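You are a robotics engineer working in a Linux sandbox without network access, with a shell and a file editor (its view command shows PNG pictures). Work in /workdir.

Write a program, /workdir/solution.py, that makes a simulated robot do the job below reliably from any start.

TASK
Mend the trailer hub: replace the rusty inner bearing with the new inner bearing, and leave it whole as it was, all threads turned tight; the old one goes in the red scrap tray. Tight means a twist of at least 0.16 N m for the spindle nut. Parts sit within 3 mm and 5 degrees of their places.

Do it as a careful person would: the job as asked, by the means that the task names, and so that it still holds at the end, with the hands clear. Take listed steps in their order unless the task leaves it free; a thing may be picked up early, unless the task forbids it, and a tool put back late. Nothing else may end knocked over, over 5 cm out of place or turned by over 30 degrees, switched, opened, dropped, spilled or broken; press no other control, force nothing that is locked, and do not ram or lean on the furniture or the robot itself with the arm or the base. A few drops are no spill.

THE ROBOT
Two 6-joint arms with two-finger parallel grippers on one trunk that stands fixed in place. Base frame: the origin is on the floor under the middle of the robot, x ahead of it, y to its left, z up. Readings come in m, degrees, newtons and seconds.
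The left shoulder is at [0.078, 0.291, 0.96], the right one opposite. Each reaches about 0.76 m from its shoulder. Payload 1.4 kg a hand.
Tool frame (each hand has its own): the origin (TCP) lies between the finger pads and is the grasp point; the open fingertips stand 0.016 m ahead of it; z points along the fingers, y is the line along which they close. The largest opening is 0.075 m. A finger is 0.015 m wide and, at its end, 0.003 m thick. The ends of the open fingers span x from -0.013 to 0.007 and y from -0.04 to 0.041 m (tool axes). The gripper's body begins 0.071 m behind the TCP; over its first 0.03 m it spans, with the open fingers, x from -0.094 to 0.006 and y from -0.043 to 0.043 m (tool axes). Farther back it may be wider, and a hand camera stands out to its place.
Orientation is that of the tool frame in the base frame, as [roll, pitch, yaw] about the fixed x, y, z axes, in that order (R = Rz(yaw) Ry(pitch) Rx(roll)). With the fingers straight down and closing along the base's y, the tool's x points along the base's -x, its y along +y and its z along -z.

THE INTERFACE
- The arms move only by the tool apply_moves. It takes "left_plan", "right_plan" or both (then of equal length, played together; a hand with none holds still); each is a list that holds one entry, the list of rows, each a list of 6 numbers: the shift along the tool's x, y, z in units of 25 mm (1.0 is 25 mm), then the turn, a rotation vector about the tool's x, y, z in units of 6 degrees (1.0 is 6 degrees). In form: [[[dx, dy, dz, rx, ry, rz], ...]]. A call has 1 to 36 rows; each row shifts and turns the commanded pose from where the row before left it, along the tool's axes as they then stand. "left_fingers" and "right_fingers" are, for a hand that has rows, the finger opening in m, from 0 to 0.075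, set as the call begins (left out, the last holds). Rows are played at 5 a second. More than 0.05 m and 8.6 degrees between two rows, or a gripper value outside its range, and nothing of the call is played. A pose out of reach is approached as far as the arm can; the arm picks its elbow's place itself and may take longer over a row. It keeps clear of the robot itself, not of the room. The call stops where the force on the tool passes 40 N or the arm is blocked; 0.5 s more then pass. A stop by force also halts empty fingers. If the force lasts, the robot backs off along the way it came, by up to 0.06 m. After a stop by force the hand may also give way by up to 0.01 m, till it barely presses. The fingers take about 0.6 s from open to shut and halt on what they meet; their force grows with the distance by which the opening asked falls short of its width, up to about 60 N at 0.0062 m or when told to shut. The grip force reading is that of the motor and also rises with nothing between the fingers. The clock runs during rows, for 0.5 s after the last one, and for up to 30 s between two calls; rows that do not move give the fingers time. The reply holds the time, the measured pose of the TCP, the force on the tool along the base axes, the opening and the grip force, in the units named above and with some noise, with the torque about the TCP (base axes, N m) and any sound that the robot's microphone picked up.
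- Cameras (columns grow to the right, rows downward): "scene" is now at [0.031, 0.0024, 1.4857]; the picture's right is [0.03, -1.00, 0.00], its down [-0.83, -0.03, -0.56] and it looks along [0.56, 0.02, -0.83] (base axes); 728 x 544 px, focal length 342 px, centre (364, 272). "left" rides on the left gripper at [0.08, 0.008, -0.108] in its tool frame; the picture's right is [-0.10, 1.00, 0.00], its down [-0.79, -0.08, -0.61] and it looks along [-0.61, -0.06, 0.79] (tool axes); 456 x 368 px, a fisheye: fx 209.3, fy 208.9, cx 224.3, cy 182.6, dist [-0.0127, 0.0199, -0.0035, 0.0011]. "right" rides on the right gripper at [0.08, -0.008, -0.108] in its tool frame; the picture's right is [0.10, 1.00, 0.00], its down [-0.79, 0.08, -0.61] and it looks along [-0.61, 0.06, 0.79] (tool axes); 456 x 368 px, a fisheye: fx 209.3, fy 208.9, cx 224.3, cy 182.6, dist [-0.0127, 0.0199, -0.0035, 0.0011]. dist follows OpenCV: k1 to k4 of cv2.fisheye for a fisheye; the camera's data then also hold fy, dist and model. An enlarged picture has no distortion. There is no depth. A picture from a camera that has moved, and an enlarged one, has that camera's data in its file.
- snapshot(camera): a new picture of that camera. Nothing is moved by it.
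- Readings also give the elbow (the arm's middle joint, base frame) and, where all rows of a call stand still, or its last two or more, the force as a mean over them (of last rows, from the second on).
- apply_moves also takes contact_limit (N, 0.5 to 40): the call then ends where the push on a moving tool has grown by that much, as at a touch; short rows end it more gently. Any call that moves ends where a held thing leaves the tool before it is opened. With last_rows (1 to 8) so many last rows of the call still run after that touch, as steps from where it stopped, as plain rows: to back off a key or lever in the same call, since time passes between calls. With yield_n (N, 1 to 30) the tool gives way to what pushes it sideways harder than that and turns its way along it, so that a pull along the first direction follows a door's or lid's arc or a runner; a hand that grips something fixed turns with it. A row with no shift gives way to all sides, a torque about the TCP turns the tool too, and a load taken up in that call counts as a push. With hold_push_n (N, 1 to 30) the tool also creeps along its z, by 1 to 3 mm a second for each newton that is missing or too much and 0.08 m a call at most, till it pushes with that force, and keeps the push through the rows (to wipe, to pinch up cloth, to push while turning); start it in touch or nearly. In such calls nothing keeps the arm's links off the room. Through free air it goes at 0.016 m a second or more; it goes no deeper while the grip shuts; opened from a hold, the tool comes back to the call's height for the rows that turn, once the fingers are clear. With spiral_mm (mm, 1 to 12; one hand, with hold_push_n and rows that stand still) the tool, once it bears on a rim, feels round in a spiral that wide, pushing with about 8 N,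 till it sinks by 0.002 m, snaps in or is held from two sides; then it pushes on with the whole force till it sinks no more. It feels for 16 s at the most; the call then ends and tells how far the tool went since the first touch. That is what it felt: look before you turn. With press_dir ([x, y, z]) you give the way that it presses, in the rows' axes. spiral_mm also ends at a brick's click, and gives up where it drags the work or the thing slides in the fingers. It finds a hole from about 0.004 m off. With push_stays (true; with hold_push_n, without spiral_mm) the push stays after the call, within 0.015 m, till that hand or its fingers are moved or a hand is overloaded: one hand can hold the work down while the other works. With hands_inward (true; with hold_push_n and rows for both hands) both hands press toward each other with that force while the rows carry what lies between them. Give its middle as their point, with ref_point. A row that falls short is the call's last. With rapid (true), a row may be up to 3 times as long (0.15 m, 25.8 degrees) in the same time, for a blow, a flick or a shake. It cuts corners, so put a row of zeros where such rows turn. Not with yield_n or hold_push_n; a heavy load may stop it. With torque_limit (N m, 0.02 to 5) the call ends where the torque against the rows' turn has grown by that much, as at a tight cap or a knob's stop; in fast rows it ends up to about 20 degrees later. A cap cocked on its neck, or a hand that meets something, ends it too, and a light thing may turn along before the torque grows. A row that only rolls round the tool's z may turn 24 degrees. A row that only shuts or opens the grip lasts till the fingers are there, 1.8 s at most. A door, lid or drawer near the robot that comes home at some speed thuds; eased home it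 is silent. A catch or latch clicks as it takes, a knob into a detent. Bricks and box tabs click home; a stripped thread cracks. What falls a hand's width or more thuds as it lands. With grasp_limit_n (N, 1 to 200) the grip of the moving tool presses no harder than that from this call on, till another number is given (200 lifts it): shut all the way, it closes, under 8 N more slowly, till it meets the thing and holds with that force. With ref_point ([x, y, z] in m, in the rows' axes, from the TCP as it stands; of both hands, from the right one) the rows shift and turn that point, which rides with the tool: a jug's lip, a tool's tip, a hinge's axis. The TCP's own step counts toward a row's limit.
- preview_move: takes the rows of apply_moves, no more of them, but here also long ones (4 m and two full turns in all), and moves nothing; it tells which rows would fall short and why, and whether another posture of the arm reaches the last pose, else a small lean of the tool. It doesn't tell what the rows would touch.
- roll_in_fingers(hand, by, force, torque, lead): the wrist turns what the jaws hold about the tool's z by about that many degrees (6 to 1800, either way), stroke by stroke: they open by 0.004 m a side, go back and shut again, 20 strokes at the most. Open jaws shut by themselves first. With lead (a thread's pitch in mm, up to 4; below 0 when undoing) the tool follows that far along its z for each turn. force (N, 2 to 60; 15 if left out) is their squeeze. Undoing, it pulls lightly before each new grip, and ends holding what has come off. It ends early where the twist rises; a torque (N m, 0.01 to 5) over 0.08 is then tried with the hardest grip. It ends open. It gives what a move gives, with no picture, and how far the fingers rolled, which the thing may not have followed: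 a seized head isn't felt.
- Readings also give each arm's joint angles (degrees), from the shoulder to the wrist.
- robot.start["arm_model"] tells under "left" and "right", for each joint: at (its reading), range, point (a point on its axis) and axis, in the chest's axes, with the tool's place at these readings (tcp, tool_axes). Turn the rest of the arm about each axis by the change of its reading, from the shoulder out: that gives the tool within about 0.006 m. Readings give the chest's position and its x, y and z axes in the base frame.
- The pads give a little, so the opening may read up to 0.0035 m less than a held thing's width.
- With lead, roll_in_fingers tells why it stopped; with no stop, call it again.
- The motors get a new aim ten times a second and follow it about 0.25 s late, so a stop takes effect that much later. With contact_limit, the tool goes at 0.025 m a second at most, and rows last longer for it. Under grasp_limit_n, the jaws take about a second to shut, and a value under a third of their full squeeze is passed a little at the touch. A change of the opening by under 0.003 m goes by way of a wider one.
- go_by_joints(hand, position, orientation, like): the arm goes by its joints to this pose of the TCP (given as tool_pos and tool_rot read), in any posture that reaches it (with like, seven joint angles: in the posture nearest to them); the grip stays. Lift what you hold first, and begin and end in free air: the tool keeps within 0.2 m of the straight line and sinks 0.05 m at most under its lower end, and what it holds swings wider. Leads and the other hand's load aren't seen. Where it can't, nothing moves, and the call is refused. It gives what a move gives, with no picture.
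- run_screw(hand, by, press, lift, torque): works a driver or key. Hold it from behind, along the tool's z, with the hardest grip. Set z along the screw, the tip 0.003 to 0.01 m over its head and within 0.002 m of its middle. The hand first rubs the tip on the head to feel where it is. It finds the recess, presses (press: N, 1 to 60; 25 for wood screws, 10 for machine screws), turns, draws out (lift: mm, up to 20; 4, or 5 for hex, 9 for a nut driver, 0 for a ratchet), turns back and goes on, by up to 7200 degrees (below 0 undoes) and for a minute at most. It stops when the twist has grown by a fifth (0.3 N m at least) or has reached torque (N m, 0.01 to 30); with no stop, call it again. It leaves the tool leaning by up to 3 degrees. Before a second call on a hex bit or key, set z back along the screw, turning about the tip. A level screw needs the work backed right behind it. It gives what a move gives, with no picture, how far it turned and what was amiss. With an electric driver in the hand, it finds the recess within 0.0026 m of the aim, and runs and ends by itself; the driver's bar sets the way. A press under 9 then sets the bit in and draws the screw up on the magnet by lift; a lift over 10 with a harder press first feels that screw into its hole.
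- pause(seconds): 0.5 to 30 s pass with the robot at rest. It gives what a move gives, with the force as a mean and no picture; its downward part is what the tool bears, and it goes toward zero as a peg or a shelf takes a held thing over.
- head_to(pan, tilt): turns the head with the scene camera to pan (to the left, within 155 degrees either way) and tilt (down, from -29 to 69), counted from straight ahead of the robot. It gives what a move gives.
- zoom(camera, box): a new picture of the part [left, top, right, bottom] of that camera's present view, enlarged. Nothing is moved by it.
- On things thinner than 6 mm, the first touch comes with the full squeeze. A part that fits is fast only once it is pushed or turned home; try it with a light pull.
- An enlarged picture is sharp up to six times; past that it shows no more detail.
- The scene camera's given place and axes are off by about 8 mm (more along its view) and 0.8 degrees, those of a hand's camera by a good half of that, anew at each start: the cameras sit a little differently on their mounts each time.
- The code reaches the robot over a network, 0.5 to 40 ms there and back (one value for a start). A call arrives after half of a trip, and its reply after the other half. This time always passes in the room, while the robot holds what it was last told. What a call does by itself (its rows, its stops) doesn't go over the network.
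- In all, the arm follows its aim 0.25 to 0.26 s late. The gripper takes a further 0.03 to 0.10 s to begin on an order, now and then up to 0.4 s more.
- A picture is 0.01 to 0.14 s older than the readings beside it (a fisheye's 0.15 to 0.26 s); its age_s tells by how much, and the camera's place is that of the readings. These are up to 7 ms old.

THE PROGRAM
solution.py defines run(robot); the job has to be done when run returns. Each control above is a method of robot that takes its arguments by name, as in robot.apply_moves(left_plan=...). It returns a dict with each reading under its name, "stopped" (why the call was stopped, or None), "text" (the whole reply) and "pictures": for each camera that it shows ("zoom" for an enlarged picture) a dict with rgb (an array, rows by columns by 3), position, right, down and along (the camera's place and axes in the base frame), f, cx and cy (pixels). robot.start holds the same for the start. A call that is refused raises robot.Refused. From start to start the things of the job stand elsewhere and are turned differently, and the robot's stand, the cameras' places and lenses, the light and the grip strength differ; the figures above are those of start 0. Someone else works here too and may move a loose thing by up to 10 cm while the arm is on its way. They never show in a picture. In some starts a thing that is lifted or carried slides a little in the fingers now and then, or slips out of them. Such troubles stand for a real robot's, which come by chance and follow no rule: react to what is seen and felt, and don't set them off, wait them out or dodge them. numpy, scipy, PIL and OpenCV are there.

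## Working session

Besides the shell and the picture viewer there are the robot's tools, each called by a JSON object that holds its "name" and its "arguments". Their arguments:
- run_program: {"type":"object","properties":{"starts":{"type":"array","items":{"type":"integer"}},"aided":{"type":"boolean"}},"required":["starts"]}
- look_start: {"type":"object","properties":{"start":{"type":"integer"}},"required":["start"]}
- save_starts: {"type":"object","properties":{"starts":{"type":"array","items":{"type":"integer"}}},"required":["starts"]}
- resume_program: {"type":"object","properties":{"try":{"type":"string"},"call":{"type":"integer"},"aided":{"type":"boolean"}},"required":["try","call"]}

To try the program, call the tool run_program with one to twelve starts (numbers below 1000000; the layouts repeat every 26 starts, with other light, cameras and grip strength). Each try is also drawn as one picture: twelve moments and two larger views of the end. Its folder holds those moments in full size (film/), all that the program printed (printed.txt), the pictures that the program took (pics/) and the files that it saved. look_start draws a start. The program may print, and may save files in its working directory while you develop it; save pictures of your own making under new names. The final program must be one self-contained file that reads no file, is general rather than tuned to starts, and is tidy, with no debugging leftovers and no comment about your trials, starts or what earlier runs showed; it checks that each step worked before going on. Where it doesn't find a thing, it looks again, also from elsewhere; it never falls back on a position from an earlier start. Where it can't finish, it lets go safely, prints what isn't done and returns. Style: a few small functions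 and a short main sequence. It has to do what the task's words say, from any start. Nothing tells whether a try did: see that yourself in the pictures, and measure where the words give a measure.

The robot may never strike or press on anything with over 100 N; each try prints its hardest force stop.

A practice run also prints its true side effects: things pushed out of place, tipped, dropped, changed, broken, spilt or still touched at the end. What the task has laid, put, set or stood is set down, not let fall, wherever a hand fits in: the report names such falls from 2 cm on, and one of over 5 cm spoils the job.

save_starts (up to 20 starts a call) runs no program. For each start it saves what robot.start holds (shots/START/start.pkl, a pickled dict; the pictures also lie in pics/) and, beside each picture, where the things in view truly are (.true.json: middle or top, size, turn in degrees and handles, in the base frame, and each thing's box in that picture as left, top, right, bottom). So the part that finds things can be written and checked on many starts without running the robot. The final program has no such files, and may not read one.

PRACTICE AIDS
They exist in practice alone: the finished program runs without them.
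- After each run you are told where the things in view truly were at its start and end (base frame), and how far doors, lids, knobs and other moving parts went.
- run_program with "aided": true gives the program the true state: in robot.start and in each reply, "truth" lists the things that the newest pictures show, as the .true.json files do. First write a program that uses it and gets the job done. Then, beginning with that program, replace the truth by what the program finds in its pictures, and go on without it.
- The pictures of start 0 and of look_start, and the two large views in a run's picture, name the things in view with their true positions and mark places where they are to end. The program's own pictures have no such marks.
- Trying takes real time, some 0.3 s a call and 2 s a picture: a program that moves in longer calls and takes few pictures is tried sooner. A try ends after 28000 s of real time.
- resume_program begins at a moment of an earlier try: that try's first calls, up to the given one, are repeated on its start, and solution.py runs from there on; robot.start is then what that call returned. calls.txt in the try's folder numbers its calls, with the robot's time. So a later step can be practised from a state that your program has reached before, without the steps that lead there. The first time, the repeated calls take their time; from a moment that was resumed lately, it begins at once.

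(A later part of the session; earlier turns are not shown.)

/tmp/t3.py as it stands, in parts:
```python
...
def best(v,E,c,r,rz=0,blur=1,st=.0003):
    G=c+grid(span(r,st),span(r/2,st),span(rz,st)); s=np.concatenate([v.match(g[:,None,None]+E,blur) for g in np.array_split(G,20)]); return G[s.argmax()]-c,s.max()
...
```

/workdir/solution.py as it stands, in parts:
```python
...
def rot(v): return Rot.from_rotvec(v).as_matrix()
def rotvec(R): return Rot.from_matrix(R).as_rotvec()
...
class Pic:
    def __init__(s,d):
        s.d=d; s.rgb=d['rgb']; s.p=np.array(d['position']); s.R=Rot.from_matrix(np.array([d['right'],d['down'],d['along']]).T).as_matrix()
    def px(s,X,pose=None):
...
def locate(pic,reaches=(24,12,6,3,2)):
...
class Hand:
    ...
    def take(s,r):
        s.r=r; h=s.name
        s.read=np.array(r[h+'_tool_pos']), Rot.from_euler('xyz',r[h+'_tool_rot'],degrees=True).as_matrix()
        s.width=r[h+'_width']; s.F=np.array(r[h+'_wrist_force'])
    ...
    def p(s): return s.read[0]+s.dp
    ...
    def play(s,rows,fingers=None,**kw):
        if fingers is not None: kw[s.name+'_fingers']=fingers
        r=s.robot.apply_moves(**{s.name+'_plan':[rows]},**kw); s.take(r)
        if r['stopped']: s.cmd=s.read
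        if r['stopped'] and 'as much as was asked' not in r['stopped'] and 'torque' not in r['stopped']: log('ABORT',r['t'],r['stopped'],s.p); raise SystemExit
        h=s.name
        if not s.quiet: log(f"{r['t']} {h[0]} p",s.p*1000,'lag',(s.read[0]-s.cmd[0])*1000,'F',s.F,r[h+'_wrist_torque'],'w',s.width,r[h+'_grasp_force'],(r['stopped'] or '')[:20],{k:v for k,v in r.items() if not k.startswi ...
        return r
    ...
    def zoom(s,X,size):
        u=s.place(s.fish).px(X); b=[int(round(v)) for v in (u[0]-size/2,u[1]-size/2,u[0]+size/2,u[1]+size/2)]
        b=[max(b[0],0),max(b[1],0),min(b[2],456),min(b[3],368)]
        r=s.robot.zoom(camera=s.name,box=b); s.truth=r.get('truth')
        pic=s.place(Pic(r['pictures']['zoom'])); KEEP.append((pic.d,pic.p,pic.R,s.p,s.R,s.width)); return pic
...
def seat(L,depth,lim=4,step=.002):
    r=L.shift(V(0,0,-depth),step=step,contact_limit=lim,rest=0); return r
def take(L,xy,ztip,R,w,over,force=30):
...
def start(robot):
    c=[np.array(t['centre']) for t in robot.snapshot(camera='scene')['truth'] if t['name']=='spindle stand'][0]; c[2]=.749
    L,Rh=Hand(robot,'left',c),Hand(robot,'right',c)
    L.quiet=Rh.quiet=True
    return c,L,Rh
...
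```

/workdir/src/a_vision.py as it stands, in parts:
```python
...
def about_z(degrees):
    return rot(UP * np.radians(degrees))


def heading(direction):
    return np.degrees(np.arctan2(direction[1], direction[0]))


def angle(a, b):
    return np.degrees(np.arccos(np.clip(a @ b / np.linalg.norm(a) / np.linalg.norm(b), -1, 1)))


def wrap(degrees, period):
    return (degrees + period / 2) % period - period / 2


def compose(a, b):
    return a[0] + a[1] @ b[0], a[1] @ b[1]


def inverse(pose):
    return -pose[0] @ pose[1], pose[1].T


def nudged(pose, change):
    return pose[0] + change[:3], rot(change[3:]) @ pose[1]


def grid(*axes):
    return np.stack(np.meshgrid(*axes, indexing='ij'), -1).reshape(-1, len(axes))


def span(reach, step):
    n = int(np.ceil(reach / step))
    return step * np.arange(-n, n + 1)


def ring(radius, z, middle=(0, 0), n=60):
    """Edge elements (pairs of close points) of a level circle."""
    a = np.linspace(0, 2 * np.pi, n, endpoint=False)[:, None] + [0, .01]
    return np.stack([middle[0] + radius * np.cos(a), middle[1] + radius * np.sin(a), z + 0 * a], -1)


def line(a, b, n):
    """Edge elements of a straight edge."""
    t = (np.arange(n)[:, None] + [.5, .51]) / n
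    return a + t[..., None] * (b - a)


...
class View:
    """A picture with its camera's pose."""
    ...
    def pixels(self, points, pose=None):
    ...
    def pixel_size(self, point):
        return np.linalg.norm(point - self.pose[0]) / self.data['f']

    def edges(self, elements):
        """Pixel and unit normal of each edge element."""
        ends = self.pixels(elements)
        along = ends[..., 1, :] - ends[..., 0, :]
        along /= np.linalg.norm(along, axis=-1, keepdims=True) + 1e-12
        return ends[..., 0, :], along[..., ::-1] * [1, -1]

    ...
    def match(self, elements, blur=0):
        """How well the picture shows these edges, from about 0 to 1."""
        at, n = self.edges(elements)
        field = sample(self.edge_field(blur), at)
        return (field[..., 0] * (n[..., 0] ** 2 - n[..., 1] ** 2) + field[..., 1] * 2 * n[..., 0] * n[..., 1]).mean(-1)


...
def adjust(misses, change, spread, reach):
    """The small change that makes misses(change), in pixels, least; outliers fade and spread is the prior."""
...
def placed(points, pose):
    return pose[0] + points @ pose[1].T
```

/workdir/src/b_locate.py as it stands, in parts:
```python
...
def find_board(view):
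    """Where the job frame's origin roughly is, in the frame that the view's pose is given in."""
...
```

```bash
cd /workdir; cat > src/c_parts.py <<'EOF'


# ---------------------------------------------------------------- the parts

class Part:
    """A part, described from the middle of its top face; pose is where that was last seen."""

    def __init__(self, name, width, height, seat, depth, edges, symmetry=None, radius=None, squeeze=30):
        self.name, self.width, self.height, self.seat = name, width, height, seat
        self.depth = depth  # of the fingertips below the top face, when held
        self.edges, self.symmetry, self.squeeze = np.vstack(edges), symmetry, squeeze
        self.radius = radius or width / 2
        self.pose = (UP * seat, LEVEL)


def turned(edges, degrees):
    return [edges @ about_z(a).T for a in degrees]


def make_parts():
    cone = [ring(.0194, 0), ring(.0144, 0)]
    washer = [ring(.019, -.0006), ring(.0101, -.0006)]
    flat = np.vstack([line(vec(-.006, .015, 0), vec(.006, .015, 0), 7), line(vec(.0173, 0, -.002), vec(.0173, 0, -.011), 5)])
    return dict(
        cap=Part('dust cap', .055, .053, .12, .022, [ring(.0256, 0, n=90)]),
        lock=Part('nut lock', .027, .012, .116, .0095, [ring(.0129, 0)]),
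        nut=Part('spindle nut', .03, .013, .104, .0095, [ring(.0097, 0), *turned(flat, range(0, 360, 60))], 60, .0175),
        outer=Part('outer bearing and washer', .041, .023, .09, .0105, washer),
        hub=Part('hub', .055, .053, .076, .011, [ring(.0215, 0), ring(.066, -.019),
                                                 *turned(ring(.0045, .013, (.051, 0), 12), range(45, 360, 90))], 90, .066, 60),
        old=Part('rusty bearing', .045, .018, .05, .016, cone),
        new=Part('new bearing', .045, .018, .05, .0175, cone))


def best_change(view, edges, pose, changes, blur):
    """Of many changes of a pose, the one that the picture bears out best."""
    scores = []
    for some in np.array_split(changes, len(changes) // 2000 + 1):
        turns = rot(some[:, 3:]) @ pose[1]
        scores.append(view.match((pose[0] + some[:, :3])[:, None, None] + np.einsum('kij,nej->knei', turns, edges), blur))
    return nudged(pose, changes[np.concatenate(scores).argmax()])


def seek(view, part, pose, reach, lean=0, spin=0):
    """Search round a pose for the part, by reach along each axis, lean degrees about its y and spin about its z."""
    pixel = view.pixel_size(pose[0])
    step = max(.001, 2 * pixel)
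    for fineness in (1, 3):
        turn = np.radians(4 / fineness)
        changes = grid(*(span(r, step / fineness) for r in reach), [0], span(np.radians(lean), turn), span(np.radians(spin), turn))
        changes = np.c_[changes[:, :3] @ pose[1].T, changes[:, 3:] @ pose[1].T]
        pose = best_change(view, part.edges[::3 - fineness // 2], pose, changes, max(1, round(.7 * step / fineness / pixel)))
        reach, lean, spin = vec(step, step, step), min(lean, 4), min(spin, 4)
    pose = fit(view, part.edges, pose, vec(.005, .005, .003, .03, .03, .05 if part.symmetry else 1e-4))
    return pose, view.match(placed(part.edges, pose))
EOF
cat > src/d_arm.py <<'EOF'


# ---------------------------------------------------------------- the arm

CORNER = vec(.0065, 0, .016)  # the lowest point of leaning fingers, in the tool frame
AHEAD = .0035  # a held part's axis lies this far beyond that corner
SPINDLE_TOP = .112
STILL = [0.] * 6


class Trouble(Exception):
    """Something that a step cannot put right by itself."""


class Lost(Trouble):
    """The held part has left the fingers."""


def tool_axes(lean):
    """Fingers down, leaning away from the hand camera."""
    return rot(vec(0, -np.radians(lean), 0)) @ np.diag([-1., 1, -1])


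def grasp(depth, lean):
    """Pose of a held part in the tool frame."""
    axes = tool_axes(lean)
    return inverse((vec(-AHEAD, 0, -depth) - axes @ CORNER, axes))


def raised(pose, by):
    return pose[0] + UP * by, pose[1]


def at_height(pose, z):
    return raised(pose, z - pose[0][2])


def camera_pose(data):
    return vec(*data['position']), Rotation.from_matrix(np.array([data['right'], data['down'], data['along']]).T).as_matrix()


def rows_between(a, b, step, turn=8):
    spin = rotvec(a[1].T @ b[1])
    n = int(max(1, np.ceil(np.linalg.norm(b[0] - a[0]) / step), np.ceil(np.degrees(np.linalg.norm(spin)) / turn)))
    return [[*(b[0] - a[0]) @ a[1] @ rot(spin * i / n) / n / .025, *np.degrees(spin) / n / 6] for i in range(n)]


class Arm:
    """One arm. Its goals are poses of what it holds, or is about to hold; its camera corrects its readings."""

    def __init__(self, robot, side):
        self.robot, self.side = robot, side
        self.note(robot.start)
        self.command = self.read
        self.eye = compose(inverse(self.read), camera_pose(robot.start['pictures'][side]))
        self.offset, self.skew = np.zeros(3), LEVEL
        self.hold, self.part = grasp(0, 0), None

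    def note(self, reply):
        self.reply, self.width = reply, reply[self.side + '_width']
        self.read = (vec(*reply[self.side + '_tool_pos']),
                     Rotation.from_euler('xyz', reply[self.side + '_tool_rot'], degrees=True).as_matrix())

    @property
    def tool(self):
        return self.read[0] + self.offset, self.skew @ self.read[1]

    @property
    def pose(self):
        return compose(self.tool, self.hold)

    def order_for(self, pose):
        """The command that brings the held part to a pose, allowing for how the tool now trails its command."""
        position, axes = compose(pose, inverse(self.hold))
        trail = np.clip(self.command[0] - self.read[0], -.012, .012)
        twist = np.clip(rotvec(self.command[1] @ self.read[1].T), -.05, .05)
        return position - self.offset + trail, rot(twist) @ self.skew.T @ axes

    def rows_through(self, orders, step):
        return [row for a, b in zip([self.command, *orders], orders) for row in rows_between(a, b, step)]

    def play(self, rows, fingers=None, **limits):
        """Play rows from the present command; returns why the call was stopped, if it was."""
        if fingers is not None:
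            limits[self.side + '_fingers'] = fingers
        stopped = None
        for first in range(0, len(rows), 36):
            self.note(self.robot.apply_moves(**{self.side + '_plan': [rows[first:first + 36]]}, **limits))
            stopped = self.reply['stopped']
            if stopped:
                self.command = self.read
                break
        if self.part and (self.width < self.part.width - .007 or 'left the tool' in (stopped or '')):
            raise Lost(f'the {self.part.name} slipped from the fingers')
        if stopped and not {'contact_limit', 'torque_limit'} & set(limits):
            raise Trouble(stopped)
        return stopped

    def follow(self, orders, step=.03, rest=1, **how):
        rows = self.rows_through(orders, step) + [STILL] * rest
        self.command = orders[-1]
        return self.play(rows, **how)

    def go(self, *poses, **how):
        return self.follow([self.order_for(pose) for pose in poses], **how)

    def fingers(self, opening, **how):
        self.play([STILL], fingers=opening, **how)

    def look(self, first=False):
        """Take a picture, and correct the readings by where it shows the camera to be."""
        self.view = View(self.robot.snapshot(camera=self.side)['pictures'][self.side], compose(self.tool, self.eye))
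        spread, reaches = ((.02, .1), (40, 20, 10, 5, 2)) if first else ((.003, .012), (12, 5, 2))
        if locate(self.view, np.repeat(spread, 3), reaches) < 40:
            self.view.pose = compose(self.tool, self.eye)
            return False
        position, axes = compose(self.view.pose, inverse(self.eye))
        self.offset, self.skew = position - self.read[0], axes @ self.read[1].T
        return True

    def close_up(self, point, radius):
        """An enlarged picture of what lies within radius of a point."""
        pose = compose(self.tool, self.eye)
        limit = vec(*self.view.colour.shape[1::-1])
        half = np.clip(self.view.data['f'] * radius / np.linalg.norm(point - pose[0]), 38, 150)
        middle = np.clip(self.view.pixels(point, pose), half, limit - half)
        box = [int(v) for v in (*(middle - half), *(middle + half))]
        return View(self.robot.zoom(camera=self.side, box=box)['pictures']['zoom'], pose)

    def fingertip_ray(self, tip):
        """The line of sight, in the tool frame, to the foremost point of a finger."""
        view = self.close_up(placed(tip, self.tool), .01)
        light = cv2.GaussianBlur(view.data['rgb'].max(2), (0, 0), 1)
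        labels = cv2.connectedComponents((light < np.percentile(light, [3, 60]).mean() + 5).astype(np.uint8))[1]
        finger = np.bincount(labels[-3], labels[-3] > 0).argmax()
        rays = view.rays(np.argwhere(labels == finger)[:, ::-1] + .5) @ self.tool[1]
        points = rays * (tip[0] - self.eye[0][0]) / rays[:, :1]
        front = points[:, 2].max()
        ray = vec(points[0, 0], points[points[:, 2] > front - .0004, 1].mean(), front)
        return ray / np.linalg.norm(ray)

    def calibrate(self):
        """Find how the camera sits on the hand, from the open fingertips seen against bare wood."""
        tips = np.array([CORNER + vec(0, side * (self.width / 2 + .0019), 0) for side in (-1, 1)])
        rays = np.array([self.fingertip_ray(tip) for tip in tips])

        def misses(change):
            sights = tips - self.eye[0] - change[:3]
            return 2000 * (rays @ rot(change[3:]).T - sights / np.linalg.norm(sights, axis=1)[:, None]).ravel()

        change = adjust(misses, np.zeros(6), np.repeat([.005, .006], 3), 1e4)
        if np.linalg.norm(change[:3]) > .02 or abs(misses(change)).max() > 5:
            return False
        self.eye = nudged(self.eye, change)
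        return self.look(first=True)
EOF
cat > src/e_job.py <<'EOF'


# ---------------------------------------------------------------- taking and putting

SHOULDERS = {'left': vec(.078, .291), 'right': vec(.078, -.291)}
CLEAR = .135  # empty fingers pass over everything at this height


def on_spindle(pose):
    return np.linalg.norm(pose[0][:2]) < .012


def bearing_to(arm, point):
    """The hand's heading in which the arm reaches a point best."""
    return heading(point[:2] - arm.offset[:2] - SHOULDERS[arm.side])


def lean_for(arm, points, yaw=None):
    """How far the fingers must lean for the arm to reach all these points."""
    needs = [(215 * (np.linalg.norm(p[:2] - arm.offset[:2] - SHOULDERS[arm.side]) - .44) + 60 * p[2])
             / np.cos(np.radians(0 if yaw is None else yaw - bearing_to(arm, p))) for p in points]
    return max(14, max(needs) + 1)


def facing(part, pose, yaw):
    """The same place of a part, with its x axis as near a heading as its symmetry allows."""
    turn = yaw - heading(pose[1][:, 0])
    if part.symmetry:
        turn -= wrap(turn, part.symmetry)
    return pose[0], pose[1] @ about_z(turn)


def travel(arm, pose, depth, **how):
    """Move the empty hand up, over everything and down to a pose."""
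    top = max(CLEAR + depth, pose[0][2])
    arm.go(at_height(arm.pose, max(top, arm.pose[0][2])), at_height(pose, top), pose, step=.04, **how)


def sight(arm, part, reach, spin=0):
    """Look for a part near where it was last seen, and note its pose."""
    arm.look()
    view = arm.close_up(part.pose[0], 1.15 * part.radius + reach)
    pose, score = seek(view, part, part.pose, vec(reach, reach, .001), spin=spin)
    if score > .45:
        part.pose = pose
    return score > .45


def feel(arm):
    """See how the held part lies in the fingers."""
    arm.look()
    view = arm.close_up(arm.pose[0], 1.15 * arm.part.radius + .008)
    pose, score = seek(view, arm.part, arm.pose, vec(.008, 0, .008), lean=12)
    if score > .4:
        arm.hold = compose(inverse(arm.tool), pose)
    return score > .4


def near(arm, goal, tolerance):
    return (abs((goal[0] - arm.pose[0]) @ goal[1]) < tolerance).all() and angle(goal[1][:, 2], arm.pose[1][:, 2]) < 1.5


def upright(pose):
    return pose[0], about_z(heading(pose[1][:, 0]))


def take(arm, part, lean, yaw):
    opening = min(.075, part.width + .018)
    arm.hold = grasp(part.depth, lean)
    part.pose = facing(part, part.pose, yaw)
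    travel(arm, raised(part.pose, .03), part.depth, fingers=opening)
    if not sight(arm, part, .015, spin=(part.symmetry or 0) / 2):
        raise Trouble(f'the {part.name} is not to be seen')
    part.pose = facing(part, part.pose, yaw)
    for _ in range(3):
        arm.go(raised(upright(part.pose), .01))
        sight(arm, part, .004)
        for _ in range(4):
            arm.go(upright(part.pose), step=.01)
            if sight(arm, part, .003) and near(arm, upright(part.pose), vec(.002, .0025, .001)):
                break
        arm.fingers(0, grasp_limit_n=part.squeeze)
        if -.002 < arm.width - part.width < .001:
            arm.part = part
            feel(arm)
            return
        arm.fingers(opening)
    raise Trouble(f'no grip on the {part.name}')


def settle(arm, goal, tolerance):
    for _ in range(4):
        feel(arm)
        if near(arm, goal, tolerance):
            return True
        arm.go(goal)
    return False


def lower(arm, z, force):
    """Go straight down until the part bears on something; returns how far above z it then is."""
    arm.go(at_height(arm.pose, z - .006), step=.005, rest=0, contact_limit=force)
    feel(arm)
    return arm.pose[0][2] - z


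def release(arm):
    part, arm.part = arm.part, None
    part.pose = arm.pose
    arm.fingers(min(.075, part.width + .018))
    sight(arm, part, .004)


def take_off(arm, part, spot):
    """Take a part off the spindle and set it down at a spot."""
    spot = spot + UP * part.height
    top = UP * (SPINDLE_TOP + .007 + part.height)
    yaw = 0 if part.symmetry == 90 else bearing_to(arm, top)
    take(arm, part, lean_for(arm, [top - UP * part.depth, spot], 0 if part.symmetry == 90 else None), yaw)
    axes = upright(arm.pose)[1]
    arm.go((UP * (arm.pose[0][2] + .012), axes), step=.004)
    arm.go((top, axes), step=.02)
    feel(arm)
    there = axes if part.symmetry == 90 else about_z(bearing_to(arm, spot))
    arm.go((top + vec(0, np.sign(spot[1]) * .11, 0), axes), raised((spot, there), .03 if spot[1] < 0 else .012))
    feel(arm)
    lower(arm, spot[2], 4)
    release(arm)


def put_on(arm, part, press=4):
    top = UP * (SPINDLE_TOP + .007 + part.height)
    take(arm, part, lean_for(arm, [top - UP * part.depth, part.pose[0] - UP * part.depth], 0 if part.symmetry == 90 else None),
         0 if part.symmetry == 90 else bearing_to(arm, part.pose[0]))
    axes = about_z(0 if part.symmetry == 90 else bearing_to(arm, top))
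    arm.go(raised(arm.pose, .03 if arm.pose[0][1] < 0 else .015), step=.01)
    feel(arm)
    arm.go((top + vec(0, np.sign(arm.pose[0][1]) * .11, 0), axes), (top, axes))
    settle(arm, (top, axes), vec(.001, .001, .003))
    gap = lower(arm, part.seat, 4)
    return gap
EOF
cat > src/f_main.py <<'EOF'


# ---------------------------------------------------------------- the job

PARKING = dict(cap=vec(-.035, .275, 0), lock=vec(-.13, .255, 0), nut=vec(-.13, .18, 0), outer=vec(-.13, .10, 0), hub=vec(0, .16, 0))


class Scene:
    """The head camera's view of the board."""

    def __init__(self, robot):
        self.robot = robot
        robot.head_to(pan=10, tilt=58)
        self.look()

    def look(self):
        data = self.robot.snapshot(camera='scene')['pictures']['scene']
        given = camera_pose(data)
        self.view = View(data, given)
        self.view.pose = given[0] - find_board(self.view), given[1]
        if locate(self.view, np.repeat([.015, .02], 3), (8, 4, 2)) < 100:
            raise Trouble('the board is not to be seen')
        self.origin = compose(given, inverse(self.view.pose))[0]

    def close_up(self, point):
        limit = vec(*self.view.colour.shape[1::-1])
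        middle = np.clip(self.view.pixels(point), limit / 8, limit * 7 / 8)
        box = [int(v) for v in (*(middle - limit / 8), *(middle + limit / 8))]
        return View(self.robot.zoom(camera='scene', box=box)['pictures']['zoom'], self.view.pose)


def stand_aside(arm):
    arm.hold = grasp(0, 0)
    height = 1.02
    home = vec(.3, .42 if arm.side == 'left' else -.38, height) + arm.offset
    arm.go(at_height(arm.pose, max(home[2], arm.pose[0][2])), (home, LEVEL), step=.045, fingers=.075)


def get_ready(arm, origin):
    arm.offset = -origin
    arm.hold = grasp(0, 10)
    spot = vec(-.06, .22, .13)
    arm.go((spot, LEVEL), step=.045, fingers=.075)
    if not arm.look(first=True):
        raise Trouble('the hand camera does not find the board')
    arm.go((spot - UP * .03, LEVEL))
    if not (arm.look() and arm.calibrate()):
        raise Trouble('the hand camera does not find the fingers')
EOF
cat > dev/hooks.py <<'EOF'


# ======================= dev hooks
import pickle, time as _time
np.set_printoptions(precision=1, suppress=True, linewidth=220)
_LOG=open('log.txt','a'); REC=[]; DEV=dict(t=0,truth={},c=None,n=0)
def log(*a): print(f"{DEV['t']:6.1f}",*a,file=_LOG,flush=True)
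TRUE={'dust cap':('tall dust cap',.026),'nut lock':('red nut lock',.006),'spindle nut':('spindle nut',.0065),'outer bearing and washer':('gold thrust washer',.002),
      'washer':('gold thrust washer',.002),'outer bearing':('small outer bearing',.0095),
      'hub':('four stud aluminum hub',.020),'rusty bearing':('rusty inner bearing',.009),'new bearing':('new inner bearing',.009)}
class Spy:
    def __init__(s,robot): s._r=robot; s.start=robot.start; s.Refused=robot.Refused; s._see(robot.start)
    def _see(s,r):
        DEV['t']=r.get('t',DEV['t'])
        for t in r.get('truth') or []:
            DEV['truth'][t['name']]=t
            if t['name']=='spindle stand': DEV['c']=vec(*t['centre'][:2],.749)
    def __getattr__(s,k):
        f=getattr(s._r,k)
        def g(**kw):
            r=f(**kw); DEV['n']+=1; s._see(r)
            if r.get('heard'): log('   HEARD',r['heard'])
            if r.get('stopped'): log('   STOP',r['stopped'][:150])
            return r
        return g
def truep(name):
    n,dz=TRUE.get(name,(None,0)); t=DEV['truth'].get(n)
    return None if t is None or DEV['c'] is None else (vec(*t['centre'])-DEV['c']+UP*dz,t['yaw'],t['tilt'])
def ps(pose): return f"{pose[0]*1000} yaw {heading(pose[1][:,0]):.0f} tilt {pose[1][:2,2]*57.3}"
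_play=Arm.play
def play(s,rows,fingers=None,**kw):
    try: return _play(s,rows,fingers,**kw)
    finally:
        r=s.reply; h=s.side
        log(f"#{DEV['n']} {h[0]} {len(rows)}r",ps(s.pose),'lag',(s.read[0]-s.command[0])*1000,'F',vec(*r[h+'_wrist_force']),'Tz',r[h+'_wrist_torque'][2],'w',s.width,r[h+'_grasp_force'],kw or '')
Arm.play=play
_look=Arm.look
def look(s,*a,**k):
    p0=s.tool; ok=_look(s,*a,**k); p1=s.tool
    DEV['look']=f"look {'' if ok else 'FAILED'} {(p1[0]-p0[0])*1000} {np.degrees(rotvec(p1[1]@p0[1].T))}"
    if not ok or k: log('     ',DEV['look'])
    return ok
Arm.look=look
_seek=seek
def seek(view,part,pose,*a,**k):
    t0=_time.time(); out=_seek(view,part,pose,*a,**k); t=truep(part.name)
    log('      see',part.name[:9],'%.2f'%out[1],ps(out[0]),'|',DEV.pop('look',''),'' if t is None else f"| err {(out[0][0]-t[0])*1000} y{t[1]} t{t[2]}",'%.1fs'%(_time.time()-t0))
    REC.append(dict(n=DEV['n'],data=view.data,cam=view.pose,part=part.name,guess=pose,args=a,kw=k,out=out,true=t))
    return out
def save(): pickle.dump(REC,open('rec.pkl','wb'))
def state(name,*things): pickle.dump(things,open(name+'.pkl','wb')); log('STATE',name,'at call',DEV['n'])
EOF
cat > dev/exp13.py <<'EOF'
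def resume(robot,origin,cal):
    L=Arm(robot,'left'); L.offset=-origin; L.eye=nudged(L.eye,np.r_[vec(*cal[:3])/1000,np.radians(cal[3:])]); L.look(first=True); return L
def run(robot):
    robot=Spy(robot); robot.start=dict(robot.start); r=robot.snapshot(camera='left'); robot.start['pictures']=r['pictures']
    try:
        L=resume(robot,vec(.54,.115,.749),[1.6,-2.9,-5.1,.3,0,-.4]); P=make_parts()
        log(robot.preview_move(left_plan=[[[0,0,1,0,0,0],[-8,0,0,0,0,0]]]))
        for k in('cap','lock','nut','outer'):
            t=truep(P[k].name); P[k].pose=(t[0],LEVEL)
        P['new'].pose=(truep('new bearing')[0],LEVEL)
        take_off(L,P['hub'],PARKING['hub'])
        take_off(L,P['old'],vec(-.105,-.29,.004))
        for k in('new','hub','outer'):
            log('PUT',k,put_on(L,P[k])); release(L)
    except Trouble as e: log('TROUBLE',e)
    finally: save()
EOF
cat src/*.py dev/hooks.py dev/exp13.py > solution.py; python3 -c "import ast;ast.parse(open('solution.py').read())"; rm -f log.txt
```

```text
(no output)
```

{"name": "resume_program", "arguments": {"try": "015_start6", "call": 288, "aided": true}}

```text
start 6: the program ran to its end; ended at 395 s after 113 calls; force stops 0; side effects: none; picture: runs/019_start6/film.png
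truly, at the start (base frame, m): new inner bearing middle [0.496, -0.043, 0.758], turned 50.0 degrees; four stud aluminum hub middle [0.54, 0.115, 0.805], turned -90.0 degrees; tall dust cap middle [0.54, 0.115, 0.843], turned -90.0 degrees; scrap top [0.435, -0.175, 0.753], turned -90.0 degrees; red scrap tray middle [0.435, -0.175, 0.761], turned -90.0 degrees; hub job board middle [0.505, 0.115, 0.748], turned -90.0 degrees; spindle stand middle [0.54, 0.115, 0.805], turned -90.0 degrees
truly, at the end (base frame, m): green grease seal middle [0.539, 0.115, 0.775], turned -91.0 degrees; new inner bearing middle [0.496, -0.043, 0.758], turned 50.0 degrees; four stud aluminum hub middle [0.538, 0.274, 0.782], turned -89.0 degrees; small outer bearing middle [0.39, 0.175, 0.758], turned -91.0 degrees; gold thrust washer middle [0.391, 0.175, 0.77], turned -90.0 degrees; spindle nut middle [0.395, 0.312, 0.755], turned 30.0 degrees; red nut lock middle [0.397, 0.385, 0.755], turned -90.0 degrees; tall dust cap middle [0.562, 0.402, 0.776], turned -90.0 degrees; rusty inner bearing middle [0.437, -0.172, 0.762], turned -121.0 degrees; scrap top [0.435, -0.175, 0.753], turned -90.0 degrees; red scrap tray middle [0.435, -0.175, 0.761], turned -90.0 degrees; spindle stand middle [0.54, 0.115, 0.805], turned -90.0 degrees; hub job board middle [0.505, 0.115, 0.748], turned -90.0 degrees; hub leaflet middle [0.807, 0.207, 0.873], turned -85.0 degrees
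```

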